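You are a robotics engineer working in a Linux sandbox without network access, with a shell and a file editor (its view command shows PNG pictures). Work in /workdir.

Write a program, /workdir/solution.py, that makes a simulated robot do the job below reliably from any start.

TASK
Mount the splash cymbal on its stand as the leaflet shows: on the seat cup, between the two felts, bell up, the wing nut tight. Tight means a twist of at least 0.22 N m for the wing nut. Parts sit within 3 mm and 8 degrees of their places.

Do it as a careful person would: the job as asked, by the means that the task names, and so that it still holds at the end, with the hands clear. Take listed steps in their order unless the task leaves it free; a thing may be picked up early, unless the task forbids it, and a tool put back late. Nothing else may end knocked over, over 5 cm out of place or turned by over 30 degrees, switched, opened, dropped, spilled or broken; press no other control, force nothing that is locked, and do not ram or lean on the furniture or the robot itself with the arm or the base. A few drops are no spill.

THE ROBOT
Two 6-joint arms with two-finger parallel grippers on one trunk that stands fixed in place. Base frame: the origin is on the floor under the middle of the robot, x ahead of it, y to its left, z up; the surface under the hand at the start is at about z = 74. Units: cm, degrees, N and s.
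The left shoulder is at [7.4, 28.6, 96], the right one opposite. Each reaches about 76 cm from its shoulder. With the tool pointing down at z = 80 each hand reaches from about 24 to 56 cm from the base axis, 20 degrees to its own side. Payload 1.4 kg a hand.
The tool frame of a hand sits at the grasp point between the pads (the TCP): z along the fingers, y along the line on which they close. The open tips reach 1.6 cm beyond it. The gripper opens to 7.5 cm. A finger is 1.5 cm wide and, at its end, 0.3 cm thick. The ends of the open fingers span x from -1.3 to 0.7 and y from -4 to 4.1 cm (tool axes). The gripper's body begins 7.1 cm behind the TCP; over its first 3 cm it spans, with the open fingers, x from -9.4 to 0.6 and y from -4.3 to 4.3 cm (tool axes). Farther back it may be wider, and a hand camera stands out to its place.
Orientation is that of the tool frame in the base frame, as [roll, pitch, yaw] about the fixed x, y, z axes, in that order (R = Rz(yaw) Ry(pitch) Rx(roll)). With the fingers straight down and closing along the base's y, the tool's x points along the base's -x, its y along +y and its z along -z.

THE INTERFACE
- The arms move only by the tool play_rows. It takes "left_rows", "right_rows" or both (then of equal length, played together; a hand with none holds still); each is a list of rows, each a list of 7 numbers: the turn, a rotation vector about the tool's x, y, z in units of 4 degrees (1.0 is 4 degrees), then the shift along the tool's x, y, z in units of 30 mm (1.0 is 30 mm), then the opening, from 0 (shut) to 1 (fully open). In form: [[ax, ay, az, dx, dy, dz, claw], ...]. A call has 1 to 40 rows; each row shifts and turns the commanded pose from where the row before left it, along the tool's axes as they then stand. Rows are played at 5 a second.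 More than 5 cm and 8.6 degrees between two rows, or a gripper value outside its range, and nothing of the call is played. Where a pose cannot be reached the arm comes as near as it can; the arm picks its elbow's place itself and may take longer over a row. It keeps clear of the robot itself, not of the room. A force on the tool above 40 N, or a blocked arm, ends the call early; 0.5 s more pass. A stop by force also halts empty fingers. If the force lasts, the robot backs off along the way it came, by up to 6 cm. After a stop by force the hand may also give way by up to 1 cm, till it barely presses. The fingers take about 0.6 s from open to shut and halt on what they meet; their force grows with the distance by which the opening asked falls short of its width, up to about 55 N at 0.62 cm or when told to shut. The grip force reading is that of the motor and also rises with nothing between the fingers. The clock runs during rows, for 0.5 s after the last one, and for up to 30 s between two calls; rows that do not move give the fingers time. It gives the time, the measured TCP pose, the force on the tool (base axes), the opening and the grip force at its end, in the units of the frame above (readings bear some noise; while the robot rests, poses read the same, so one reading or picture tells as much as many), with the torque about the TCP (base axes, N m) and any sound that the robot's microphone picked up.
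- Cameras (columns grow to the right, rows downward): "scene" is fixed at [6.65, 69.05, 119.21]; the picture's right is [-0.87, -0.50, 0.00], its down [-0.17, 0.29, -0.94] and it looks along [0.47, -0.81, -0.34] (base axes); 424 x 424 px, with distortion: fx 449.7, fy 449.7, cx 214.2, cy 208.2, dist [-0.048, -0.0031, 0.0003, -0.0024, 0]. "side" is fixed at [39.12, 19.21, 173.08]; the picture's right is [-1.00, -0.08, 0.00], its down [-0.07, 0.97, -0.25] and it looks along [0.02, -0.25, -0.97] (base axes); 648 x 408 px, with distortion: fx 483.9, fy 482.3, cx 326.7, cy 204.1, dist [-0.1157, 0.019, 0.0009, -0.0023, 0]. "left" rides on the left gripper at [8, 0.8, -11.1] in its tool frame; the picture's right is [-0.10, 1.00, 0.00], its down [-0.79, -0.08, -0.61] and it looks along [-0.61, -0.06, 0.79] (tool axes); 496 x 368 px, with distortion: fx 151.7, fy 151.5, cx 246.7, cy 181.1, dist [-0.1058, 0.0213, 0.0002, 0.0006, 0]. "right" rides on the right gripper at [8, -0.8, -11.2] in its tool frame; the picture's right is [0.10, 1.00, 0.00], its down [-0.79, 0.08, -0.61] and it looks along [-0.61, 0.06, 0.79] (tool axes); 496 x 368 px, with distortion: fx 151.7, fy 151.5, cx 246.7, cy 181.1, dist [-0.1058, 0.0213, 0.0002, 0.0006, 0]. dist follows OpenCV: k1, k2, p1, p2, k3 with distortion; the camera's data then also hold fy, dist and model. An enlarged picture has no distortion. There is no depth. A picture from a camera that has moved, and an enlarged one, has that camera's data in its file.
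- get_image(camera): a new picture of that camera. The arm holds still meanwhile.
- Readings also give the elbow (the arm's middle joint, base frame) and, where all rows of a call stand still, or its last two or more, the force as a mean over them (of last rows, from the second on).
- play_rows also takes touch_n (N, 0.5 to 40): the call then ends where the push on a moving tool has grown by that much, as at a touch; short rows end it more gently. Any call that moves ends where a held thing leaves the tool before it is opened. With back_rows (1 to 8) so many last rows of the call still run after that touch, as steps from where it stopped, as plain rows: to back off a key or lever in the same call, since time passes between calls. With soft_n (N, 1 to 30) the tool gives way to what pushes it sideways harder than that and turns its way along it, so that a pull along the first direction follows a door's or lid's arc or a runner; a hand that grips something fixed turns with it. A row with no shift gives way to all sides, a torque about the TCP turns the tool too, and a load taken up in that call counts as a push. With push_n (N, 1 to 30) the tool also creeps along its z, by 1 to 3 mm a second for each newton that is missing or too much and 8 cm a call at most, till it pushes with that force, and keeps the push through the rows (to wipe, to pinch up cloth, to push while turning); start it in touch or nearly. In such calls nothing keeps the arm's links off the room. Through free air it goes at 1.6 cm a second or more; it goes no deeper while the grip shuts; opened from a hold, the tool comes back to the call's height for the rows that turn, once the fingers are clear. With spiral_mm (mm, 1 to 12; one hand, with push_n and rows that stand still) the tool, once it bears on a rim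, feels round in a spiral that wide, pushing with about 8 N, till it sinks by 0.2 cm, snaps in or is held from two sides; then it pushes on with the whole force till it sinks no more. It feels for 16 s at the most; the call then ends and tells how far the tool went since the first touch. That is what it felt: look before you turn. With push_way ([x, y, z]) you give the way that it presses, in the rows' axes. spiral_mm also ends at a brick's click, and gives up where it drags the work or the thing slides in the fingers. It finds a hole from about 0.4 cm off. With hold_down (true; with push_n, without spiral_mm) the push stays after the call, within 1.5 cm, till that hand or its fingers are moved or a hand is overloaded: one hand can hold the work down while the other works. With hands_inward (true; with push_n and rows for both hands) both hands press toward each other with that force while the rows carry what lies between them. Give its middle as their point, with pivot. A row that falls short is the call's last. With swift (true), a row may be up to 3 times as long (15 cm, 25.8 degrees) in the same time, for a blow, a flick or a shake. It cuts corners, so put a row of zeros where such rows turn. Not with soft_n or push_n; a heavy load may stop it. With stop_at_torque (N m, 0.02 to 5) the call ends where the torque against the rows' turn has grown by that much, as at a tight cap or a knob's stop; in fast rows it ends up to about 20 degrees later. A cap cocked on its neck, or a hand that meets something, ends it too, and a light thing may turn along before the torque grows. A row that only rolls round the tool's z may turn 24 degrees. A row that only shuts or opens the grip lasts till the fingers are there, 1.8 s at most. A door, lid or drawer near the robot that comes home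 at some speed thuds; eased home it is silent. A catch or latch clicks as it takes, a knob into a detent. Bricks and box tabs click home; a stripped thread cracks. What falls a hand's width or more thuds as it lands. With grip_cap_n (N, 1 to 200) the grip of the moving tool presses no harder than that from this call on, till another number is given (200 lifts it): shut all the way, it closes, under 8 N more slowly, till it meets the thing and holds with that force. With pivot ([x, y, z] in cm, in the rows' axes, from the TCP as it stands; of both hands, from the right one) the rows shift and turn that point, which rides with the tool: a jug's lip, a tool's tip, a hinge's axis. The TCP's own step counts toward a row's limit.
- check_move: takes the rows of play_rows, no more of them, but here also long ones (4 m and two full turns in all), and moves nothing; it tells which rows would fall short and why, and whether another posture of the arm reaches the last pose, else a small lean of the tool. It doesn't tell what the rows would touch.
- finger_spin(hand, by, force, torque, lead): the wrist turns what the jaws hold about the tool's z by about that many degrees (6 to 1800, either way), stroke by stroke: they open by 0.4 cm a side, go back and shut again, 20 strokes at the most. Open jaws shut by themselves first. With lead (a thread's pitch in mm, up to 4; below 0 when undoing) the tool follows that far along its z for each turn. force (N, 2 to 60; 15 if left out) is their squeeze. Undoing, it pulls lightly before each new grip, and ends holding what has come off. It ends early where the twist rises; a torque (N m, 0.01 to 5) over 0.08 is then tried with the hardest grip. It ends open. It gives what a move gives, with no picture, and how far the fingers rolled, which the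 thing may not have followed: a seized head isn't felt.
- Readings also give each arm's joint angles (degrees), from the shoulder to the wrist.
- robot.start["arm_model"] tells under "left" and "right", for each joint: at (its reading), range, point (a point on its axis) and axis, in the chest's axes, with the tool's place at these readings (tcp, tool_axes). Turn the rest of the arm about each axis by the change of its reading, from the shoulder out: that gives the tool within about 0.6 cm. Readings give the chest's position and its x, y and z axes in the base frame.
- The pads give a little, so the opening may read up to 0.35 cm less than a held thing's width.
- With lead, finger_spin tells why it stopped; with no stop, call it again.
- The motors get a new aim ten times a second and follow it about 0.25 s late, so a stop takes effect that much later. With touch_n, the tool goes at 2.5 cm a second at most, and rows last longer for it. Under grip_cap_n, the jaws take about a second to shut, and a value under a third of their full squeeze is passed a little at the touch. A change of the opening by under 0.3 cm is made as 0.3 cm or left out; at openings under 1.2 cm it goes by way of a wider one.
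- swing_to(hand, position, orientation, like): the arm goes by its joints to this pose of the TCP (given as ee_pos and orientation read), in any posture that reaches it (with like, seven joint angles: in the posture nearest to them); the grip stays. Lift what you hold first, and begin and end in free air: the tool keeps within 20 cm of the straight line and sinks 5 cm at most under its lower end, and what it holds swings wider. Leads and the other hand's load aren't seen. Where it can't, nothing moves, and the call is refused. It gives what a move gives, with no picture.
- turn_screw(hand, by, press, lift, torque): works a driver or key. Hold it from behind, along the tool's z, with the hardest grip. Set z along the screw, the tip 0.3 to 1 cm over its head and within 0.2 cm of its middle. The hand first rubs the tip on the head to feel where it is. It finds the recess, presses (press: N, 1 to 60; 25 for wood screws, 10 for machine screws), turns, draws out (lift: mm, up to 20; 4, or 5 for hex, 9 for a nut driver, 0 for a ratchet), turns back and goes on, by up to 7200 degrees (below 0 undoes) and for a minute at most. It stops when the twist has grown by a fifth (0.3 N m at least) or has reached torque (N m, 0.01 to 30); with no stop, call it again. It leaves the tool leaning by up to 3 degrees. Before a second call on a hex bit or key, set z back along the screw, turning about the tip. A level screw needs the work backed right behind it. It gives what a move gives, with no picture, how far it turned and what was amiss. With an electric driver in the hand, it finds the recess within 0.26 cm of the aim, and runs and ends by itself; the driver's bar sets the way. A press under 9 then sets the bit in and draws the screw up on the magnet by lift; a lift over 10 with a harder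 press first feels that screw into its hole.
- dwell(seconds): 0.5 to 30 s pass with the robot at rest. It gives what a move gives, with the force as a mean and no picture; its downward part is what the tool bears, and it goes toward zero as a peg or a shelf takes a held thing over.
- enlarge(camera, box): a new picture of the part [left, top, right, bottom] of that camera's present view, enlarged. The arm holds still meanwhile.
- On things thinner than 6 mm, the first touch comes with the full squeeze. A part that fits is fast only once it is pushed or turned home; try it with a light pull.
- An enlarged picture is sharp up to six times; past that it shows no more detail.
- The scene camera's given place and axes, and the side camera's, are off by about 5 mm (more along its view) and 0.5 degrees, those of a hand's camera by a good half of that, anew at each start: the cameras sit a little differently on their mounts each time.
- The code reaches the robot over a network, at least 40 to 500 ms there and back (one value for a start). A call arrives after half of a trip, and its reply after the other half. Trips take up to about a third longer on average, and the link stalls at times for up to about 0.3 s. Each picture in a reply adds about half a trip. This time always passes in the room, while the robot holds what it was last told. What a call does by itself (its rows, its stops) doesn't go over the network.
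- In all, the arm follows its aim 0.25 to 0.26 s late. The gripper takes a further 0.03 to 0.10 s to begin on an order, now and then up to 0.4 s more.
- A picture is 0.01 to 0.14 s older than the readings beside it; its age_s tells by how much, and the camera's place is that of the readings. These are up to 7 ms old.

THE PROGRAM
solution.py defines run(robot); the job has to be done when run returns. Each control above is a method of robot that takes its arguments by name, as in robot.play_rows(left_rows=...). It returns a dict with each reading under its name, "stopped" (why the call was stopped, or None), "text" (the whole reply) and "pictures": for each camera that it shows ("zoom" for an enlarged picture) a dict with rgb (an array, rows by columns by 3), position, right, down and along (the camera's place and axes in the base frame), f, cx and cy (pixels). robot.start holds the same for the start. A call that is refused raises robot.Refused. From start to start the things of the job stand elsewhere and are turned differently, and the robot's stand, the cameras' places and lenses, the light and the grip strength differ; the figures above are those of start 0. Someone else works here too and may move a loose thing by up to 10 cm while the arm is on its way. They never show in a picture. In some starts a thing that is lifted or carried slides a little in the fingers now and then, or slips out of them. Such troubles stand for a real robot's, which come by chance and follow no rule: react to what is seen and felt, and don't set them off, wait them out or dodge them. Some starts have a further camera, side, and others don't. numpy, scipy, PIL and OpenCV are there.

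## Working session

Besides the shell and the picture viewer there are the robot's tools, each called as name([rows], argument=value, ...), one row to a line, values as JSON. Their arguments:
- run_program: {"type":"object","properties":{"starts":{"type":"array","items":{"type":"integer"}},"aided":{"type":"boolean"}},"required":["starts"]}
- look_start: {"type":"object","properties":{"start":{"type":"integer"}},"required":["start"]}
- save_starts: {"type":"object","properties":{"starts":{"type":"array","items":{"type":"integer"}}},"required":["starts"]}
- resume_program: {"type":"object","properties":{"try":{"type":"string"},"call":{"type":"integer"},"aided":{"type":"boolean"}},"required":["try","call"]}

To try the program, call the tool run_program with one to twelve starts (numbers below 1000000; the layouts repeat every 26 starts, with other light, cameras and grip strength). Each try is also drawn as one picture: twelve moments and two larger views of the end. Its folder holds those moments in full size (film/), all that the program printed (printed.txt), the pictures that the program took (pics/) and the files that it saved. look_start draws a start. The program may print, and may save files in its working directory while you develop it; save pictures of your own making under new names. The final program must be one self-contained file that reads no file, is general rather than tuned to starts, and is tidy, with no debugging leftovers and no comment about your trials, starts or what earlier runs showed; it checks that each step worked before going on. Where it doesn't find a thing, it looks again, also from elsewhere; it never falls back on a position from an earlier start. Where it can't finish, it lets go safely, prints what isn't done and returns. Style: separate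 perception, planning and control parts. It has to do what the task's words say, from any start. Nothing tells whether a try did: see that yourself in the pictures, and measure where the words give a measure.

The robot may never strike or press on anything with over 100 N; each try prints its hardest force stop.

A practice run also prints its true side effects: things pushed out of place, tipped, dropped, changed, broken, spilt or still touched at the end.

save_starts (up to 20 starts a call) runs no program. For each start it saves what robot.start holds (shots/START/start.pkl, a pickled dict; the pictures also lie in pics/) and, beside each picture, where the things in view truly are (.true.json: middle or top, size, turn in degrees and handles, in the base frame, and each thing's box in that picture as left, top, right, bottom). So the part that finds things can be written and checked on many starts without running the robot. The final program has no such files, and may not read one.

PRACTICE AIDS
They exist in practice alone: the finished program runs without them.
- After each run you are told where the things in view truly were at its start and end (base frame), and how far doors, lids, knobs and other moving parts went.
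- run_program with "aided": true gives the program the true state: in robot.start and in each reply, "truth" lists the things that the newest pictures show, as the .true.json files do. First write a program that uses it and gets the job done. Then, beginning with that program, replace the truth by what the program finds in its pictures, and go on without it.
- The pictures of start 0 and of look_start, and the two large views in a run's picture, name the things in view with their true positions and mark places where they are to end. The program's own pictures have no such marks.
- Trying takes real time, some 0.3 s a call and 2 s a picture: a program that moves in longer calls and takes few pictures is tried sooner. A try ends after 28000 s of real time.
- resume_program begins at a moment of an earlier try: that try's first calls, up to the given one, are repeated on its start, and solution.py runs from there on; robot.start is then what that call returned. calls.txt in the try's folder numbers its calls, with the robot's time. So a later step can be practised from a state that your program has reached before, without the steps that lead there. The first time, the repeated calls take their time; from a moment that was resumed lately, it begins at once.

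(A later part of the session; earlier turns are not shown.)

```bash
cd /workdir && cat src/d_*.py
```

```text
# ======================================================================================
# Perception: the scene
# ======================================================================================

GLIMPSED, SEEN, SURE = 0.35, 0.5, 0.65  # levels of agreement between an outline and the picture


def wide_view(arm):
    return View(arm.robot.get_image(camera=arm.side)["pictures"][arm.side], arm.hand, arm.mount)


def enlarged_view(arm, wide, middle, half_width):
    half = wide.size * np.clip(half_width / wide.size[0], 1 / 12, 1 / 2)
    middle = np.clip(middle, half, wide.size - half)
    box = [float(v) for v in (*(middle - half), *(middle + half))]
    return View(arm.robot.enlarge(camera=arm.side, box=box)["pictures"]["zoom"], arm.hand, arm.mount)


def close_view(arm, wide, point, radius):
    """An enlarged picture of a ball round a point."""
    rim = wide.project(point + circle(radius, 0, 4) @ wide.pose.R.T)
    middle = wide.project(point)
    return enlarged_view(arm, wide, middle, (abs(rim - middle).max(0) * wide.size[0] / wide.size).max())


def calibrate_camera(arm, wide):
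    """Find where the hand's camera truly sits, from the outline of the open fingers."""
    view = enlarged_view(arm, wide, wide.project(arm.pose.out([-1, 0, 0])), wide.size[0] / 8)
    camera, fingers = Thing([], arm.mount), Thing(finger_wires(arm.OPENING))
    view.carrier, view.mount = camera, Pose()
    sigma = spread(0.25, 0.3)
    search(camera, sigma, [Trace(view, fingers)])
    traces, _ = refine({camera: (arm.mount, sigma)}, lambda: [Trace(view, fingers)], (6, 3, 2))
    if agreement(traces) >= SEEN:
        arm.mount = wide.mount = camera.pose
        arm.calibrated = True


def plan_view(view, xs, ys, z, cover):
    """A picture laid out on a level plane: the cells' places, their colours, which are seen."""
    cells = np.stack(np.meshgrid(xs, ys, [z], indexing="ij"), -1)[:, :, 0]
    return cells, view.sample(view.project(cells)), view.shows(cells, cover)


def blobs(image, size):
    """High where an image has a round bright patch, low along lines."""
    a, b, c = (-gaussian_filter(image, size, order) * size ** 2 for order in ((2, 0), (1, 1), (0, 2)))
    return (a + c) / 2 - np.hypot((a - c) / 2, b)


def board_in(view):
    """Roughly where a view puts the grey board."""
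    cells, colours, seen = plan_view(view, np.arange(15, 80), np.arange(-60, 61), BOARD_Z, [view.carrier])
    grey = -log_colour(colours) @ LOOKS["grey"]
    grey = np.clip(grey - np.median(grey[seen]) - 0.15, -0.15, 0.15) * seen
    offsets = np.stack(np.mgrid[-32:33, -32:33], -1)
    fits = []
    for yaw in range(-90, 90, 4):
        beyond = (abs(offsets @ yawed(yaw)[:2, :2]) - BOARD_HALF).max(-1)
        template = (beyond < 4) * np.where(beyond < 0, 1.0, -1.0)
        score = cv2.filter2D(grey, -1, template, borderType=cv2.BORDER_CONSTANT)
        fits.append((score.max(), yaw, score.argmax()))
    _, yaw, cell = max(fits)
    return Pose(cells.reshape(-1, 3)[cell], yawed(yaw))


def turned_round(kind, tilt, roll):
    """Axes with a tilt and a roll, at azimuths all round."""
    R = Rotation.from_euler("XZ", [tilt, roll], degrees=True).as_matrix()
    count = 9 if kind is NUT and tilt % 180 == 0 else int(17.5 * np.sin(np.radians(tilt))) + 1
    return [yawed(yaw) @ R for yaw in np.linspace(0, 360 if tilt % 180 else 180, count, endpoint=False)]


def resting_axes(kind):
    return [turned_round(kind, tilt, roll) for tilt, roll in kind.rests]


def leaning_axes(kind):
    tilts, rolls = range(20, 100 if kind is FELT else 180, 20), range(0, 180, 30 if kind is NUT else 180)
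    return [[R for tilt, roll in product(tilts, rolls) for R in turned_round(kind, tilt, roll)]]


def along_sight(eye, x, z):
    """Where the lines of sight through some points meet a level."""
    return eye + (x - eye) * (z - eye[2]) / (x[..., 2:] - eye[2])


class Scene:
    """What is known of the things; the board is the reference for every other pose."""

    def __init__(self, arms):
        self.arms = arms
        self.board, self.stand = Thing(BOARD), Part(STAND)
        self.parts = [Part(kind, seat) for kind, seat in STACK]
        self.cymbal, self.peg = self.parts[2], Thing(PEG)

    def bodies(self):
        return [part for part in (self.stand, *self.parts) if part.known]

    def obstacles(self, apart):
        """Points on all things but one."""
        return np.vstack([thing.points() for thing in (self.peg, *self.bodies()) if thing is not apart])

    def cover(self, thing):
        return [other for other in self.bodies() + [arm.hand for arm in self.arms] if other is not thing]

    def other(self, arm):
        return self.arms[arm is self.arms[0]]

    def landmarks(self):
        return [self.board, self.stand] if self.stand.known else [self.board]

    def on_rod(self, height):
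        return self.stand.pose.p + height * UP

    def beyond_board(self, x):
        return (abs(self.board.pose.into(x)[..., :2]) - BOARD_HALF).max(-1)

    def ground(self, x):
        """The height of what lies below some points: table, board, the stand's foot or the mounted cymbal."""
        level = BOARD_Z - BOARD_THICKNESS * (self.beyond_board(x) > 0.4)
        for part, (radii, heights), there in ((self.stand, FOOT_TOP, self.stand.known),
                                              (self.cymbal, CYMBAL_TOP, self.cymbal.mounted)):
            r, z = length((x - part.pose.p)[..., :2]), part.pose.p[2]
            level = np.where(there & (r < radii[-1]) & (x[..., 2] > z), z + np.interp(r, radii, heights), level)
        return level

    def traces(self, views, things):
        return [Trace(view, thing, self.cover(thing)) for view in views for thing in things]

    def find_board(self, views):
        """Place the board, and both hands against it, from a wide view of each hand."""
        priors = {arm.hand: (arm.pose, arm.bias.sigma()) for arm in self.arms}
        apparent = [board_in(view) for view in views]
        self.board.pose = apparent[0]
        for view, pose in zip(views, apparent):
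            view.carrier.pose = self.board.pose @ pose.inv() @ view.carrier.pose
            for sigma in spread(1.5, 2.0), spread(0.7, 1.0), spread(0.3, 0.4):
                search(view.carrier, sigma, self.traces([view], [self.board]))
        priors[self.board] = (self.board.pose, spread([8, 8, 0], [0, 0, 20]))
        traces, covariance = refine(priors, lambda: self.traces(views, [self.board]), (5, 5, 3, 3, 2))
        found = all(agreement([t for t in traces if t.view is view]) >= SEEN for view in views)
        for arm in self.arms:
            seen, arm.hand.pose = arm.pose, priors[arm.hand][0]
            if found:
                arm.observe(seen, np.diag(spread(0.1, 0.15) ** 2))
        return found

    def look(self, arm):
        """A wide picture, with the hand's pose corrected by the board and the stand."""
        wide = wide_view(arm)
        guess, stand, doubt = arm.pose, self.stand.pose, np.hypot(arm.bias.sigma(), spread(0.1, 0.15))
        for sigma in doubt, 2.5 * doubt:
            search(arm.hand, sigma, self.traces([wide], self.landmarks()))
            priors = {arm.hand: (guess, 2 * sigma), self.stand: (stand, spread([0.08, 0.08, 0], 0))}
            traces, covariance = refine(priors, lambda: self.traces([wide], self.landmarks()))
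            seen, arm.hand.pose = arm.pose, guess
            if agreement(traces, self.board) >= SEEN:
                break
            self.stand.pose = stand
        else:
            return wide
        arm.observe(seen, covariance[:6, :6])
        in_sight = sum(len(trace.x) for trace in traces if trace.thing is self.stand) > 40
        if in_sight and agreement(traces, self.stand) < SEEN / 2:
            self.stand.known = False
        self.restack()
        return wide

    def restack(self):
        for part in self.parts:
            if part.mounted:
                part.pose = Pose(self.on_rod(part.pose.p[2] - BOARD_Z), part.pose.R)

    def locate(self, part, views, sigma):
        """Refine a part's pose; gives the share of its outline that the pictures bear out."""
        guess = part.pose
        search(part, sigma, self.traces(views, [part]))
        search(part, sigma / 3, self.traces(views, [part]), 200)
        traces, _ = refine({part: (guess, 2 * sigma)}, lambda: self.traces(views, [part]))
        return agreement(traces)

    def best_of(self, part, views, groups, sigma):
        """Put a part at the best of some guesses, the first group being the likeliest; gives its agreement."""
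        fine = []
        for poses in groups:
            rough = []
            for part.pose in poses:
                rough.append((search(part, sigma, self.traces(views, [part]), 100 + 600 // len(poses)), part.pose))
            handicap = 0.05 if fine else 0
            for _, part.pose in sorted(rough, key=lambda fit: -fit[0])[:min(2 + len(poses) // 25, 8)]:
                fine.append((self.locate(part, views, sigma / 2) - handicap, part.pose))
        score, part.pose = max(fine, key=lambda fit: fit[0])
        return score

    def spots(self, part, view, floor):
        """Places over a floor where something of the part's colour and size stands out, each with a score."""
        kind, eye, cell = part.kind, view.pose.p, part.kind.radius / 7
        x, y, _ = self.board.pose.p
        xs, ys = np.arange(x - 26, x + LEAFLET_GAP, cell), np.arange(y - 44, y + 44, cell)
        cells, colours, seen = plan_view(view, xs, ys, floor + (5.5 if kind is CYMBAL else 1.7), self.cover(part))
        behind, tones = along_sight(eye, cells, floor), log_colour(colours)
        seen &= view.shows(behind, [other for other in self.parts if other.known and not other.mounted])
        seen &= self.ground(cells) > floor - 1
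        beyond = self.beyond_board(behind)
        on_board = beyond < 0
        if not seen.any():
            return []
        if kind.look in LOOKS:
            board, table = (np.median(tones[seen & region if (seen & region).any() else seen], axis=0)
                            for region in (on_board, ~on_board))
            cue = (np.where(on_board[..., None], board, table) - tones) @ LOOKS[kind.look]
        else:
            cue = 2 * length(tones - gaussian_filter(tones, (2, 2, 0)))
            seen &= (beyond < -0.3) | (beyond > 1.5)
        score = blobs(np.maximum(cue, 0) * binary_erosion(seen, iterations=3), 4.5) * np.where(on_board, 1, 0.7)
        peaks = (score == maximum_filter(score, 13)) & (score > 0.025)
        return list(zip(score[peaks], cells[peaks]))

    def likely_spots(self, part, view):
        floors = [BOARD_Z] + [self.cymbal.pose.p[2]] * int(self.cymbal.mounted)
        ranked = sorted((spot for floor in floors for spot in self.spots(part, view, floor)), key=lambda spot: -spot[0])
        spots = [spot for _, spot in ranked[:4]]
        if part.origin is not None and view.shows(part.origin[None], self.cover(part))[0]:
            spots.insert(1, along_sight(view.pose.p, part.origin, part.origin[2] + 0.7))
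        return spots

    def lying_at(self, part, R, eye, spot, raised=0.0):
        """The pose with given axes in which a part is seen at a spot and touches the ground."""
        if part.kind is STAND:
            return Pose(along_sight(eye, spot, BOARD_Z + 0.8) - 0.8 * UP)
        places = along_sight(eye, spot, spot[2] + np.arange(2.5, -6, -0.07)[:, None]) - R[:, 2] * min(
            part.kind.height / 2, 1.0)
        points = places[:, None] + Thing(part.solids, Pose(R=R)).points()
        return Pose(places[((points[..., 2] - self.ground(points)).min(1) < raised + 0.04).argmax()], R)

    def credit(self, part, view):
        """How far a fit is believed: less where other things hide much of it, not at all if its colour is wrong."""
        trace = Trace(view, part, self.cover(part))
        if not len(trace.x) or length(trace.tint() - part.kind.tint) > 0.38:
            return 0.0
        return min(len(trace.x) / len(Trace(view, part).x) / 0.7, 1)

    def find(self, part, arm, wide):
        """Look for a part in a wide view and check the likely spots in enlarged ones.

        The poses in which it rests on level ground are tried first, then those in which it may lean on something.
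        """
        kind, eye = part.kind, wide.pose.p
        slack = 0.2 + 0.15 * kind.radius
        part.known, best = False, (0, part.pose)
        spots, views = self.likely_spots(part, wide), {}
        rounds = [(resting_axes(kind), 0, spread([slack, slack, 0.03], [1, 1, 7]), SEEN)]
        if kind is CYMBAL:
            rounds.insert(0, ([[np.eye(3)]], PEG_HEIGHT, *rounds[0][2:]))
        if kind is not STAND and self.stand.known:
            rounds.append((leaning_axes(kind), 0, spread(slack, 8), SURE))
        for (groups, raised, sigma, enough), (i, spot) in product(rounds, enumerate(spots)):
            if i not in views:
                views[i] = close_view(arm, wide, spot, 1.5 * kind.radius + 1.5)
            poses = [[self.lying_at(part, R, eye, spot, raised) for R in group] for group in groups]
            lead = self.best_of(part, [views[i]], poses, sigma) * self.credit(part, views[i]) - enough
            if lead > best[0]:
                best = lead, part.pose
            if lead > 0.15:
                break
        part.known, part.pose = best[0] > 0, best[1]
        if part.known:
            self.note(part)
        return part.known

    def note(self, part):
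        """Draw what follows from where a part was found."""
        part.origin = part.middle
        if part.kind is CYMBAL and not part.handled and part.pose.p[2] > BOARD_Z + PEG_HEIGHT - 1:
            self.peg.pose = Pose([*part.pose.p[:2], BOARD_Z])
        if part.kind is STAND:
            part.pose = Pose([*part.pose.p[:2], BOARD_Z])
            self.restack()

    def find_on_rod(self, part, arms):
        """Look for a part that was let go on the rod, and note whether it lies on its seat."""
        R = yawed(bearing(part.pose.R[:, 0]))
        if part.kind is NUT:
            place = self.on_rod(np.clip(part.pose.p[2] - BOARD_Z, part.seat, ROD_TOP))
            groups = [[Pose(place, yawed(yaw) @ R) for yaw in yaws] for yaws in ([0], range(20, 180, 20))]
        else:
            heights = np.arange(part.seat, ROD_TOP - part.kind.hole, 0.4)
            groups = [[Pose(self.on_rod(height), R) for height in some] for some in (heights[:1], heights[1:])]
        part.pose, part.mounted = groups[0][0], False
        part.known = self.gauge(part, arms, groups) >= SEEN
        miss = part.pose.p - self.on_rod(ROD_TOP if part.kind is NUT else part.seat)
        leeway = 2 if part.kind is NUT else 1  # a nut on its thread must never be lifted
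        part.mounted = part.known and max(length(miss[:2]) / 0.6, miss[2] / 0.3, part.pose.tilt() / 8) < leeway

    def confirm(self, part, arm, wide):
        """Check from close by that a part is still where it was, and refine its pose."""
        view = close_view(arm, wide, part.middle, part.kind.radius + 2)
        level = part.pose.tilt() < 4 and abs(part.pose.p[2] - BOARD_Z) < 0.3
        sigma = spread([0.3, 0.3, 0.03], [1, 1, 5]) if level else spread(0.3, [2, 2, 5])
        part.known = self.locate(part, [view], sigma) >= SEEN
        return part.known

    def gauge(self, part, arms, groups=None):
        """Measure a part against the rod with the cameras of some hands; gives its agreement."""
        wides = [self.look(arm) for arm in arms]
        top = self.on_rod(ROD_TOP - 1)
        balls = [(part.middle, 9), (top, 2.5)] if part.kind is CYMBAL else [((part.middle + top) / 2, 3.4)]
        closes = [close_view(arm, wide, *ball) for arm, wide in zip(arms, wides) for ball in balls]
        priors = {arm.hand: (arm.pose, spread(0.15, 0.25)) for arm in arms}
        priors[self.stand] = (self.stand.pose, spread([0.05, 0.05, 0], 0))
        groups = groups or [[part.pose]]
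        for arm in arms:
            own = [view for view in closes if view.carrier is arm.hand]
            search(arm.hand, spread(0.06, 0.05), self.traces(own, [self.stand]))
        fits = []
        for sigma in spread(0.12, 2), spread(0.35, 6), spread(0.6, 12):
            fits.append((self.best_of(part, closes, groups, sigma) - 0.05 * len(fits), part.pose))
            if fits[-1][0] >= SEEN:
                break
        _, part.pose = max(fits, key=lambda fit: fit[0])
        priors[part] = (part.pose, spread(0.2, 3))
        traces, covariance = refine(
            priors, lambda: self.traces(wides, self.landmarks()) + self.traces(closes, [self.stand, part]))
        if agreement(traces, part) < GLIMPSED:
            part.pose = groups[0][0]
        gap = self.stand.pose.p - part.pose.p
        for i, arm in enumerate(arms):
            arm.observe(arm.pose, covariance[6 * i:6 * i + 6, 6 * i:6 * i + 6])
        self.stand.pose = Pose([*(part.pose.p + gap)[:2], BOARD_Z])
        self.restack()
        return agreement(traces, part)
```

```bash
cd /workdir && cat src/e_*.py
```

```text
# ======================================================================================
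# Planning
# ======================================================================================

LYING = 55  # the tilt from which a part has to be stood up


class Setback(Exception):
    """A step did not work out."""


class Chain:
    """Forward and inverse kinematics of one arm, for many postures at once."""
    JOINTS = [0, 1, 3, 4, 5, 6]
    STRETCHED = 23  # the elbow's angle at which the arm is all but straight

    def __init__(self, start, side):
        model = start["arm_model"][side]
        chest = Pose(start["chest position"], np.array(start["chest axes"]).T)
        self.home = np.radians(model["at"])[self.JOINTS]
        self.low, self.high = np.radians(model["range"])[self.JOINTS].T
        self.low[2] = np.radians(self.STRETCHED)
        self.points = chest.out(model["point"])[self.JOINTS]
        self.axes = unit(np.array(model["axis"]) @ chest.R.T)[self.JOINTS]
        self.tool = Pose(chest.out(model["tcp"]), turn(turn_of(chest.R @ np.array(model["tool_axes"]).T)))

    def frames(self, q):
        """Tool position, tool axes, Jacobian and joint places for each row of q."""
        q = np.atleast_2d(q)
        R, t = np.tile(np.eye(3), (len(q), 1, 1)), np.zeros((len(q), 3))
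        points, axes = [], []
        for point, axis, angle in zip(self.points, self.axes, (q - self.home).T):
            points.append(R @ point + t)
            axes.append(R @ axis)
            R = R @ turn(angle[:, None] * axis)
            t = points[-1] - R @ point
        p, points, axes = R @ self.tool.p + t, np.stack(points, 1), np.stack(axes, 1)
        jacobian = np.concatenate([np.cross(axes, p[:, None] - points), axes], 2).transpose(0, 2, 1)
        return p, R @ self.tool.R, jacobian, points

    def poses(self, q):
        return [Pose(p, R) for p, R in zip(*self.frames(q)[:2])]

    def solve(self, poses, seed):
        """Joint angles for each pose, and how far they fall short of it."""
        goal_p, goal_R = np.array([a.p for a in poses]), np.array([a.R for a in poses])
        q = np.broadcast_to(seed, (len(poses), 6)).copy()
        weight = np.array([1, 1, 1, 20, 20, 20.0])
        for _ in range(60):
            p, R, jacobian, _ = self.frames(q)
            miss = np.c_[goal_p - p, turn_of(goal_R @ R.transpose(0, 2, 1))] * weight
            if abs(miss).max() < 1e-4:
                break
            Jt = jacobian.transpose(0, 2, 1) * weight
            step = np.linalg.solve(Jt @ Jt.transpose(0, 2, 1) + 0.05 * np.eye(6), Jt @ miss[..., None])[..., 0]
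            q = np.clip(q + step / np.maximum(abs(step).max(1, keepdims=True) / 0.3, 1), self.low, self.high)
        return q, np.linalg.norm(miss, axis=1)

    def margin(self, q):
        """Degrees to the nearest joint limit; those of a stretched elbow gain little and count less."""
        return np.degrees(np.minimum((q - self.low) / [1, 1, 3, 1, 1, 1], self.high - q).min(-1))

    def links(self, q):
        """Points along the forearm and the wrist."""
        joints = self.frames(q)[3]
        return np.hstack([np.linspace(joints[:, i], joints[:, i + 1], n, axis=1) for i, n in ((2, 9), (3, 4), (4, 3))])

    def balls(self, q):
        """The same, with points in the hand."""
        p, R = self.frames(q)[:2]
        return np.hstack([self.links(q), p[:, None] + HAND_BALLS @ R.transpose(0, 2, 1)])


def way_in(kind, pose):
    """The poses that lead to a grip; the first is the one to look from."""
    if kind is CYMBAL:
        inward, ahead = pose.R[:, 0], pose.R[:, 2]
        return [pose.shifted(d) for d in (9 * UP + 4 * inward - 2 * ahead, 7 * UP - 3.5 * inward, -3.5 * inward, 0)]
    return [pose.shifted(height * upward(pose)) for height in (4, 1.2, 0)]


def way_out(kind, pose):
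    if kind is CYMBAL:
        return [pose.shifted(up * UP - 3.5 * pose.R[:, 0]) for up in (0, 3)]
    return [pose.shifted(0.8 * upward(pose) - 2.2 * pose.R[:, 2])]


def upward(hand):
    """The steepest way up along the faces of the fingers."""
    return unit(UP - hand.R[2, 1] * hand.R[:, 1])


def upright(hand, held, place):
    """The pose to which a hand has to go so that what it holds stands upright at a place."""
    return Pose(place, turn_between(held.R[:, 2], UP) @ held.R) @ held.inv() @ hand


def offering(kind, hand, held, place):
    """The pose that holds a part ready for the rod, with its hole at a place."""
    pose = upright(hand, held, place - kind.hole * UP)
    return pose.turned(turn(unit(np.cross(UP, pose.R[:, 2])) * np.radians(kind.dip)), place)


def astride(nut, azimuth, lean):
    """The pose from which a nut on the rod is turned."""
    R = leaning(azimuth, lean)
    return Pose(nut.pose.out(1.4 * UP) - R @ NUT.grip.pad, R)


class Planner:
    """Chooses hand poses that the arms reach and that keep clear of the scene."""
    CLEAR = 2.5  # room round a travelling hand
    EASY_REACH, ASIDE = 43, 21  # ahead of the robot and beside the stand, where a part can be gripped from any side
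    DETOURS = [(0, 0), (5, 0), (11, 0), (18, 0), (0, 6), (6, 7), (13, 9), (21, 9)]  # up, back
    VIEWPOINTS = [(-16, 18, 24, -10, 18), (-5, 25, 20, -25, 25), (-20, 9, 22, 0, 12)]  # from the board; azimuth, lean

    def __init__(self, scene):
        self.scene = scene
        self.scatter = 0.0  # chance added to the costs, so that a choice that keeps failing is varied

    def cheapest(self, options, complaint):
        """The option with the least cost, which is its first entry; gives the other entries."""
        best = min(options, key=lambda option: option[0] + self.scatter * RANDOM.random(), default=None)
        if best is None:
            raise Setback(complaint)
        return best[1:]

    def margins(self, arm, poses):
        """Degrees to the nearest joint limit at each pose; below zero where the arm cannot take it."""
        q, short = arm.joints_for(poses)
        return np.where((short < 0.02) & (self.link_room(arm, q) > 0.3), arm.chain.margin(q), -1)

    def link_room(self, arm, q):
        """The distance from the forearm and the wrist to the things, the table and the trunk, in each posture."""
        links = arm.chain.links(q)
        near = KDTree(self.scene.obstacles(arm.load)).query(links)[0]
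        gaps = near, links[..., 2] - BOARD_Z, self.before_leaflet(links), TRUNK.distance(arm.chain.balls(q))
        return np.hstack(gaps).min(1) - LINK_RADIUS

    def arm_room(self, arm, solids, q):
        """The distance from an arm and the solids of its hand to the other arm, in each posture."""
        other = self.scene.other(arm)
        balls = other.chain.balls(other.q)[0]
        local = np.array([pose.into(balls) for pose in arm.bias.true_poses(q)])
        links = KDTree(balls).query(arm.chain.links(q))[0] - LINK_RADIUS
        return np.hstack([links] + [solid.distance(local) for solid in solids]).min(1) - LINK_RADIUS

    def before_leaflet(self, x):
        x = self.scene.board.pose.into(x)
        return LEAFLET_GAP + 0.5 * x[..., 2] - x[..., 0]

    def heights(self, solids, poses):
        corners = np.vstack([solid.points for solid in solids])
        placed = np.array([pose.out(corners) for pose in poses])
        return (placed[..., 2] - self.scene.ground(placed)).min(1)

    def room(self, solids, poses, apart):
        """The distance from some solids to the leaflet and to all things but one, at each pose."""
        points, corners = self.scene.obstacles(apart), np.vstack([solid.points for solid in solids])
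        leaflet = self.before_leaflet(np.array([pose.out(corners) for pose in poses])).min(1)
        local = np.array([pose.into(points) for pose in poses])
        return np.min([leaflet] + [solid.distance(local).min(1) for solid in solids], axis=0)

    def crowding(self, arm, legs):
        """By how much a route comes too near to anything; near its ends less room will do."""
        solids = hand_solids(arm.width) + [HAND_CAMERA]
        if arm.load:
            solids.append(Hull(arm.pose.into(arm.load.points())))
        path = np.vstack([np.linspace(a, b, int(np.degrees(abs(b - a).max()) / 3) + 2) for a, b in zip(legs, legs[1:])])
        poses = arm.bias.true_poses(path)
        room = np.min([self.room(solids, poses, arm.load), self.heights(solids, poses), self.link_room(arm, path),
                       self.arm_room(arm, solids, path)], axis=0)
        way = np.r_[0, np.cumsum(length(np.diff([pose.p for pose in poses], axis=0)))]
        needed = np.minimum(room[0] + 0.1 * way, room[-1] + 0.1 * (way[-1] - way)) - 0.1
        return max((np.minimum(needed, self.CLEAR) - room).max(), 0)

    def route(self, arm, goal):
        """Postures that lead to a goal, by way of points above or behind both ends where need be.

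        A load is rather lifted to its height first than carried up on a slant.
        """
        ends = []
        for pose in arm.pose, goal:
            backward = -unit(pose.R[:, 2] * [1, 1, 0])
            q, short = arm.joints_for([pose.shifted(up * UP + back * backward) for up, back in self.DETOURS])
            ends.append(q[short < 0.02])
        if short[0] >= 0.02:
            raise Setback(f"the {arm.side} arm does not reach its goal")
        routes = [np.array([arm.q, a, b, ends[1][0]]) for a, b in product([arm.q, *ends[0]], ends[1])]
        efforts = [length(np.diff(legs, axis=0)).sum() for legs in routes]
        if arm.load:
            efforts += 0.05 * np.maximum([goal.p[2] - arm.bias.true_poses(legs[1])[0].p[2] for legs in routes], 0)
        best, least = None, np.inf
        for i in np.argsort(efforts):
            if efforts[i] < least and (cost := efforts[i] + 3 * self.crowding(arm, routes[i])) < least:
                best, least = routes[i], cost
        if self.crowding(arm, best) > self.CLEAR - 0.5:
            raise Setback(f"the {arm.side} arm has no clear way")
        return [b for a, b in zip(best, best[1:]) if length(b - a) > 0.003]

    def swivel(self, arm, poses, centre):
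        """The middle and the half width of the turns about a vertical axis that keep some poses in reach."""
        yaws = np.arange(0, 360, 5)
        margins = self.margins(arm, [pose.turned(yawed(yaw), centre) for yaw in yaws for pose in poses])
        blocked = yaws[margins.reshape(len(yaws), -1).min(1) < 3]
        gaps = np.diff(np.r_[blocked, blocked[0] + 360])
        return wrapped(blocked[gaps.argmax()] + gaps.max() / 2), gaps.max() / 2 - 5

    def threading(self, arm, kind, hand, held):
        """The pose that holds a part over the rod, and the half width of the arm's swivel there.

        It lies in the middle of the swivel; for the nut, at the end from which it is screwed on.
        """
        top = self.scene.on_rod(ROD_TOP)
        poses = [offering(kind, hand, held, top + height * UP) for height in (2.2, -kind.depth)]
        middle, half = self.swivel(arm, poses, top)
        return poses[0].turned(yawed(middle + np.clip(half - 5, 0, 50) * (kind is NUT)), top), half

    def across(self, arm, place):
        """Whether a place lies on the other arm's side of the stand."""
        return arm.sign * (place - self.scene.stand.pose.p)[1] < 0

    def grips(self, arm, part, axes):
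        """Poses that close on a part, each with its cost."""
        kind, solids = part.kind, hand_solids(part.grip.opening) + [HAND_CAMERA]
        poses = [Pose(part.hold - R @ part.grip.pad, R) for R in axes]
        lifts = np.maximum(0.2 - self.heights(solids, poses), 0)
        ways = [way_in(kind, pose.shifted(lift * UP)) for pose, lift in zip(poses, lifts)]
        margins = np.minimum(*(self.margins(arm, [way[end] for way in ways]) for end in (0, -1)))
        remote = length(part.hold - arm.chain.points[0]) / 30 + self.across(arm, part.hold)
        for way, lift, margin in zip(ways, lifts, margins):
            if margin > 2 and lift < 0.5 and (room := self.room(solids, way, part).min()) > 0.15:
                yield 3 / np.sqrt(margin) + 2 * max(1.5 - room, 0) + remote, way[-1]

    def taking(self, part):
        """The arm and the pose for the most useful grip that a part allows where it lies; notes that grip."""
        kind, tilt = part.kind, part.pose.tilt()
        for part.grip, plan, suitable in ((kind.grip, self.grasps, tilt < LYING),
                                          (kind.by_faces, self.rightings, tilt > 30 and kind is not CYMBAL),
                                          (ANYHOW, self.snatches, kind is not CYMBAL)):
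            if options := list(plan(part)) if suitable else []:
                break
        else:
            part.grip, part.known = kind.grip, False
        return self.cheapest(options, f"the {kind.name} cannot be gripped")

    def grasps(self, part):
        """Ways to take a part that stands or leans to the rod: cost, arm and pose."""
        kind, tilt = part.kind, turn_between(UP, part.pose.R[:, 2])
        azimuths = bearing(tilt.T @ part.pose.R[:, 0]) + np.array([-90, 90]) if kind is NUT else range(-180, 180, 10)
        frames = [np.eye(3)] if part.pose.tilt() < 6 else [tilt] if kind is CYMBAL else [tilt, np.eye(3)]
        for arm, lean, frame in product(self.scene.arms, kind.leans, frames):
            axes = [frame @ leaning(azimuth, lean, kind.roll * arm.sign) for azimuth in azimuths]
            for cost, pose in sorted(self.grips(arm, part, axes), key=lambda grip: grip[0])[:2 * len(frames) - 1]:
                over_rod, half = self.threading(arm, kind, pose, part.gripped(pose))
                narrow = max((60 if kind is NUT else 25) - half, 0) / 10
                if half >= 0:
                    yield cost + narrow + abs(180 - over_rod.tilt() - kind.leans[0]) / 15, arm, pose

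    def rightings(self, part):
        """Ways to take a lying part by its faces and stand it up."""
        _, flank, axis = part.pose.R.T
        down = -flank * np.sign(flank[2]) if part.kind is NUT else unit(axis * axis[2] - UP)
        leans = np.radians(range(-20, 21, 10) if part.kind is NUT else range(-50, 51, 10))
        for arm, closing in product(self.scene.arms, (axis, -axis)):
            axes = [turn(axis * lean) @ np.c_[np.cross(closing, down), closing, down] for lean in leans]
            grips = [(cost + length(pose.R[:, 2] - down), pose) for cost, pose in self.grips(arm, part, axes)]
            for cost, pose in sorted(grips, key=lambda grip: grip[0])[:1]:
                yield from ((cost + ending, arm, pose) for ending, _ in self.setting_down(arm, part, pose, part.pose))

    def snatches(self, part):
        """Ways to take a part anyhow."""
        axes = [leaning(azimuth, lean) for azimuth, lean in product(range(-180, 180, 10), (10, 30, 42, 49))]
        return [(cost, arm, pose) for arm in self.scene.arms for cost, pose in self.grips(arm, part, axes)]

    def free_spot(self, part):
        """Where a part is put down: the cymbal on its peg, any other on the board, in the open and in easy reach."""
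        if part.kind is CYMBAL:
            return self.scene.peg.pose.p + PEG_HEIGHT * UP
        spots = self.scene.board.pose.out(block(range(-7, 6), range(-24, 25), [0]))
        room = KDTree(self.scene.obstacles(part)[:, :2]).query(spots[:, :2])[0]
        y = self.scene.stand.pose.p[1]
        wish = [self.EASY_REACH, y + np.copysign(self.ASIDE, part.origin[1] - y), BOARD_Z]
        return spots[(length(spots - wish) + 4 * np.maximum(6 - room, 0)).argmin()]

    def setting_down(self, arm, part, hand, held):
        """Poses that put a part down, each with its cost.

        One that leans a little falls upright by itself. One that cannot be stood up at once
        is laid with its top toward the robot, from where it can.
        """
        spot = self.free_spot(part)
        shut, opened = (hand_solids(width) + [HAND_CAMERA] for width in (part.grip.widths[1], part.grip.opening))
        level = upright(hand, held, spot)
        dipping, outward = unit(np.cross(UP, level.R[:, 2])), unit((spot - arm.chain.points[0]) * [1, 1, 0])
        ways = [(abs(tilt) / 10, level.turned(turn(dipping * np.radians(tilt)), spot))
                for tilt in np.arange(-part.kind.steady, part.kind.steady + 1, 7.5)]
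        poses, costs = [], []
        for (cost, pose), yaw in product([*ways, (15, hand.shifted(spot - held.p))], range(0, 360, 15)):
            pose = pose.turned(yawed(yaw), spot)
            placed = Thing(part.solids, pose @ hand.inv() @ held)
            poses.append(pose.shifted((spot[2] - placed.points()[:, 2].min()) * UP))
            costs.append(cost + (placed.pose.tilt() > LYING) * 4 * placed.pose.R[:, 2] @ outward)
        drops = np.maximum(-self.heights(shut, poses), 0)
        poses = [pose.shifted(drop * UP) for pose, drop in zip(poses, drops)]
        margins = np.minimum(*(self.margins(arm, [pose.shifted(up * UP) for pose in poses]) for up in (0, 4)))
        for pose, cost, margin, drop in zip(poses, costs, margins, drops):
            if margin > 2 and drop < 1 and (room := self.room(opened, [pose], part)[0]) > 0.15:
                yield cost + 3 / np.sqrt(margin) + 2 * max(1.5 - room, 0) + 6 * drop, pose

    def strokes(self, nut):
        """The arm, the lean and the range of azimuths with which the nut is best turned."""
        options = []
        for arm, lean in product(self.scene.arms, (33, 40, 47)):
            pose = astride(nut, 0, lean)
            middle, half = self.swivel(arm, [pose.shifted(up * UP) for up in (-1.2, 1.8)], nut.pose.p)
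            if half >= 50 and self.margins(arm, [astride(nut, middle, lean).shifted(3 * UP)])[0] > 2:
                options.append((lean / 7 + max(70 - half, 0) / 10, arm, lean, middle - 45, middle + min(half, 55)))
        return self.cheapest(options, "the wing nut is out of reach")

    def post(self, arm):
        """From where a hand watches the other one work at the rod."""
        place = self.scene.on_rod(ROD_TOP) + [-2, 19 * arm.sign, 4]
        poses = [Pose(place, leaning(-15 * arm.sign, lean)) for lean in (28, 38, 48)]
        return poses[np.minimum(self.margins(arm, poses), 8).argmax()]

    def viewpoints(self, part):
        arms = sorted(self.scene.arms, key=lambda arm: length(arm.chain.points[0] - part.pose.p))
        for (x, y, z, azimuth, lean), arm in product(self.VIEWPOINTS, arms):
            pose = Pose(self.scene.board.pose.p + [x, y * arm.sign, z], leaning(azimuth * arm.sign, lean))
            if self.margins(arm, [pose])[0] > 2:
                yield arm, pose

    @staticmethod
    def rest(arm):
        return Pose([28, 36 * arm.sign, 100], leaning(0, 18))
```

```bash
cd /workdir && cat src/f_*.py
```

```text
# ======================================================================================
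# Control: the arms
# ======================================================================================

class Bias:
    """Kalman filter for how the true hand pose differs from what the motors read.

    State: joint offsets, a steady pose offset, and a local one that fades as the arm moves on.
    """
    SAG = np.radians([0, 0.54, 0, 2.5, 0, 0]) / 30
    LOCAL = spread(0.13, 0.2) ** 2

    def __init__(self, chain, q):
        self.chain, self.q = chain, q
        self.x = np.zeros(18)
        joints = np.radians([0.8, 0.7, 0.5, 2.6, 1.1, 2.0])
        mix = np.eye(18)
        mix[6:9, :6] = -chain.frames(q)[2][0, :3]
        self.P = mix @ np.diag(np.r_[joints ** 2, spread(0.5, 0.4) ** 2, self.LOCAL]) @ mix.T

    def joint_offsets(self, q):
        p, R, jacobian, _ = self.chain.frames(q)
        lever = jacobian[:, 2] + np.cross(jacobian[:, 3:].transpose(0, 2, 1), -15 * R[:, None, :, 2])[..., 2]
        return self.x[:6] - self.SAG * lever

    def true_poses(self, q):
        return [pose.moved(self.x[6:12] + self.x[12:]) for pose in self.chain.poses(q + self.joint_offsets(q))]

    def joints_for(self, poses, seed):
        offset = self.x[6:12] + self.x[12:]
        q, short = self.chain.solve([pose.moved(-offset) for pose in poses], seed)
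        return q - self.joint_offsets(q), short

    def advance(self, q):
        keep = np.exp(-np.linalg.norm(q - self.q) / 0.6 - 0.02)
        fade = np.r_[np.ones(12), np.full(6, keep)]
        self.q, self.x = q, fade * self.x
        self.P = self.P * np.outer(fade, fade) + np.diag(np.r_[np.zeros(12), self.LOCAL * (1 - keep ** 2)])

    def sensitivity(self):
        return np.c_[self.chain.frames(self.q)[2][0], np.eye(6), np.eye(6)]

    def sigma(self):
        H = self.sensitivity()
        return np.sqrt(np.diag(H @ self.P @ H.T))

    def observe(self, pose, covariance):
        self.advance(self.q)
        H = self.sensitivity()
        gain = self.P @ H.T @ np.linalg.inv(H @ self.P @ H.T + covariance)
        start, self.P = self.x, self.P - gain @ H @ self.P
        for _ in range(3):
            self.x = start + gain @ (pose.minus(self.true_poses(self.q)[0]) + H @ (self.x - start))


class Friction:
    """Each joint trails its aim by centre + BAND * direction; the centre is learnt while it moves."""
    BAND = np.radians([0.14, 0.85, 0.44, 0.35, 0.32, 0.35])

    def __init__(self):
        self.centre, self.doubt = np.zeros(6), np.full(6, 5.0)

    def lag(self, direction):
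        return self.centre + self.BAND * direction

    def learn(self, lag, direction, moved):
        surprise = lag - self.lag(direction)
        sliding = (direction != 0) & ((abs(moved) > np.radians(0.08)) | (surprise * direction > 0))
        self.doubt += 5 * min(length(moved), 0.5) + 0.05
        gain = sliding * self.doubt / (self.doubt + 1)
        self.centre += gain * surprise
        self.doubt *= 1 - gain


class Arm:
    """One arm with its gripper; poses are true ones, as the pictures tell them."""
    OPENING = 7.5
    STIFFNESS = np.array([80, 80, 80, 12, 10, 10])  # of the joints, N m per radian

    def __init__(self, robot, side):
        self.robot, self.side, self.sign = robot, side, 1 if side == "left" else -1
        self.chain = Chain(robot.start, side)
        self.friction = Friction()
        self.reply = robot.start
        self.q = self.read_joints()
        self.bias = Bias(self.chain, self.q)
        self.hand = Thing([])
        self.calibrated = False
        self.mount = self.read_pose().inv() @ camera_pose(robot.start["pictures"][side])
        self.aim, self.aim_q = self.read_pose(), self.q
        self.direction = np.zeros(6)
        self.claw = 1.0
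        self.load = None
        self.update(robot.start)

    def reading(self, name):
        return self.reply[f"{self.side}_{name}"]

    @property
    def width(self):
        return self.reading("width")

    @property
    def pose(self):
        return self.hand.pose

    def read_pose(self):
        turned = Rotation.from_euler("xyz", self.reading("orientation"), degrees=True)
        return Pose(self.reading("ee_pos"), turned.as_matrix())

    def read_joints(self):
        """The joints' readings, refined by that of the pose."""
        q = np.radians(self.reading("joint angles"))[Chain.JOINTS]
        p, R, jacobian, _ = (column[0] for column in self.chain.frames(q))
        weight = np.radians(0.03) / spread(0.012, 0.04)
        J = jacobian * weight[:, None]
        return q + np.linalg.solve(J.T @ J + np.eye(6), J.T @ (weight * self.read_pose().minus(Pose(p, R))))

    def update(self, reply):
        self.reply = reply
        self.q = self.read_joints()
        self.bias.advance(self.q)
        self.hand.solids = hand_solids(self.width)
        self.place_hand(self.bias.true_poses(self.q)[0])

    def place_hand(self, pose):
        if self.load is not None:
            self.load.pose = pose @ self.hand.pose.inv() @ self.load.pose
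        self.hand.pose = pose

    def observe(self, pose, covariance):
        self.bias.observe(pose, covariance + np.diag(spread(0.005, 0.02) ** 2))
        self.place_hand(self.bias.true_poses(self.q)[0])

    def joints_for(self, poses, nearby=False):
        return self.bias.joints_for(poses, self.q if nearby else self.chain.home)

    def play(self, rows, **options):
        """Play rows; tells what cut them short, if anything did."""
        for first in range(0, len(rows), 40):
            reply = self.robot.play_rows(**{self.side + "_rows": rows[first:first + 40]}, **options)
            self.update(reply)
            if trouble := reply["stopped"] or "out of reach" in reply["text"] and "a pose was out of reach":
                self.aim, self.aim_q, self.direction = self.read_pose(), self.q, np.zeros(6)
                return trouble
        return ""

    def row_to(self, aim):
        """Rows that take the commanded pose to aim, each within the allowed step."""
        step = self.aim.inv() @ aim
        turning = turn_of(step.R)
        n = int(max(np.linalg.norm(step.p) / 4.5, np.degrees(np.linalg.norm(turning)) / 8)) + 1
        self.aim = aim
        return [[*map(float, np.degrees(turning) / n / 4), *map(float, step.p @ turn(turning * k / n) / n / 3),
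                 float(self.claw)] for k in range(n)]

    def command(self, aims):
        """Run through joint aims; a stop, a shortfall or the loss of the load is a setback."""
        trouble = self.play([row for aim in self.chain.poses(np.array([*aims, aims[-1]])) for row in self.row_to(aim)])
        part = self.load
        if part and part.known and ("left the tool" in trouble or self.width < min(part.grip.widths[0] / 2, 0.3)):
            part.known, trouble = False, f"the {part.kind.name} left the fingers"
        if trouble:
            raise Setback(trouble)

    def follow(self, path, free=True):
        """Run through joint postures, leading each joint by its friction."""
        before = last = self.q
        aims = []
        for q in path:
            moving = abs(q - last) > np.radians(0.03)
            self.direction = np.where(moving, np.sign(q - last), self.direction)
            self.aim_q = np.where(moving, q + self.friction.lag(self.direction), self.aim_q)
            last = np.where(moving, q, last)
            aims.append(np.clip(self.aim_q, self.chain.low + 0.01, self.chain.high - 0.01))
        self.command(aims)
        if not free:
            return
        if length(self.reading("wrist_force")) > 8 and length(self.chain.poses(last)[0].p - self.read_pose().p) > 0.8:
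            self.follow(np.linspace(self.q, before, 6)[1:], free=False)
            raise Setback(f"the {self.side} hand met something")
        self.friction.learn(self.aim_q - self.q, self.direction, self.q - before)

    @staticmethod
    def easing(steps):
        return (1 - np.cos(np.linspace(0, np.pi, int(1.5 * steps) + 3)[1:])) / 2

    def travel(self, q):
        """Go to a posture by the joints."""
        reach = length(self.chain.poses(q)[0].p - self.read_pose().p)
        steps = self.easing(max(np.degrees(abs(q - self.q).max()) / 5, reach / 2.5))
        self.follow(self.q + steps[:, None] * (q - self.q))

    def trace(self, poses, free=True):
        path, short = self.joints_for(poses, nearby=True)
        if short.max() > 0.3:
            raise Setback(f"the {self.side} arm does not reach a pose")
        self.follow(path, free)

    def move(self, pose, free=True):
        """Go to a pose along a straight line; free tells that nothing is touched on the way."""
        way = pose.minus(self.pose)
        steps = self.easing(max(length(way[:3]) / 1.5, np.degrees(length(way[3:])) / 4))
        self.trace([self.pose.moved(s * way) for s in steps], free)

    def settle(self, pose, within, tries=4):
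        """Move to a pose and take out what the friction leaves over."""
        for _ in range(tries):
            miss = pose.minus(self.pose)
            if length(miss[:3]) > within or np.degrees(length(miss[3:])) > 10 * within:
                self.move(pose)

    def press(self, poses, point, pushes):
        """Run through poses while pushing down on a point, by aiming the soft joints beyond them."""
        path = self.joints_for(poses, nearby=True)[0]
        forces = -np.outer(pushes, UP)
        wrenches = np.c_[forces, np.cross(point - np.array([pose.p for pose in poses]), forces)] / 100
        self.follow(path + np.einsum("nij,ni->nj", self.chain.frames(path)[2], wrenches) / self.STIFFNESS, False)

    def relax(self):
        """Stop pushing: aim at where the arm is."""
        aims = np.linspace(self.aim_q, self.q, 4)[1:]
        self.aim_q, self.direction = self.q, np.zeros(6)
        self.command(aims)

    def grip(self, width, force=200):
        self.claw = width / self.OPENING
        for _ in range(3):
            if not self.play([[0, 0, 0, 0, 0, 0, float(self.claw)]] * 2, grip_cap_n=force):
                break

    def take(self, part):
        """Shut on a part; tells whether the fingers met what they should."""
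        self.grip(0, part.grip.squeeze)
        if not part.grip.widths[0] < self.width < part.grip.widths[1]:
            return False
        self.load, part.pose, part.handled = part, part.gripped(self.pose), True
        if part.grip is FELT.grip:
            part.scale = np.array([1, self.width / (2 * FELT.radius), 1])
        return True

    def unload(self):
        part, self.load = self.load, None
        part.scale = np.ones(3)
        return part
```

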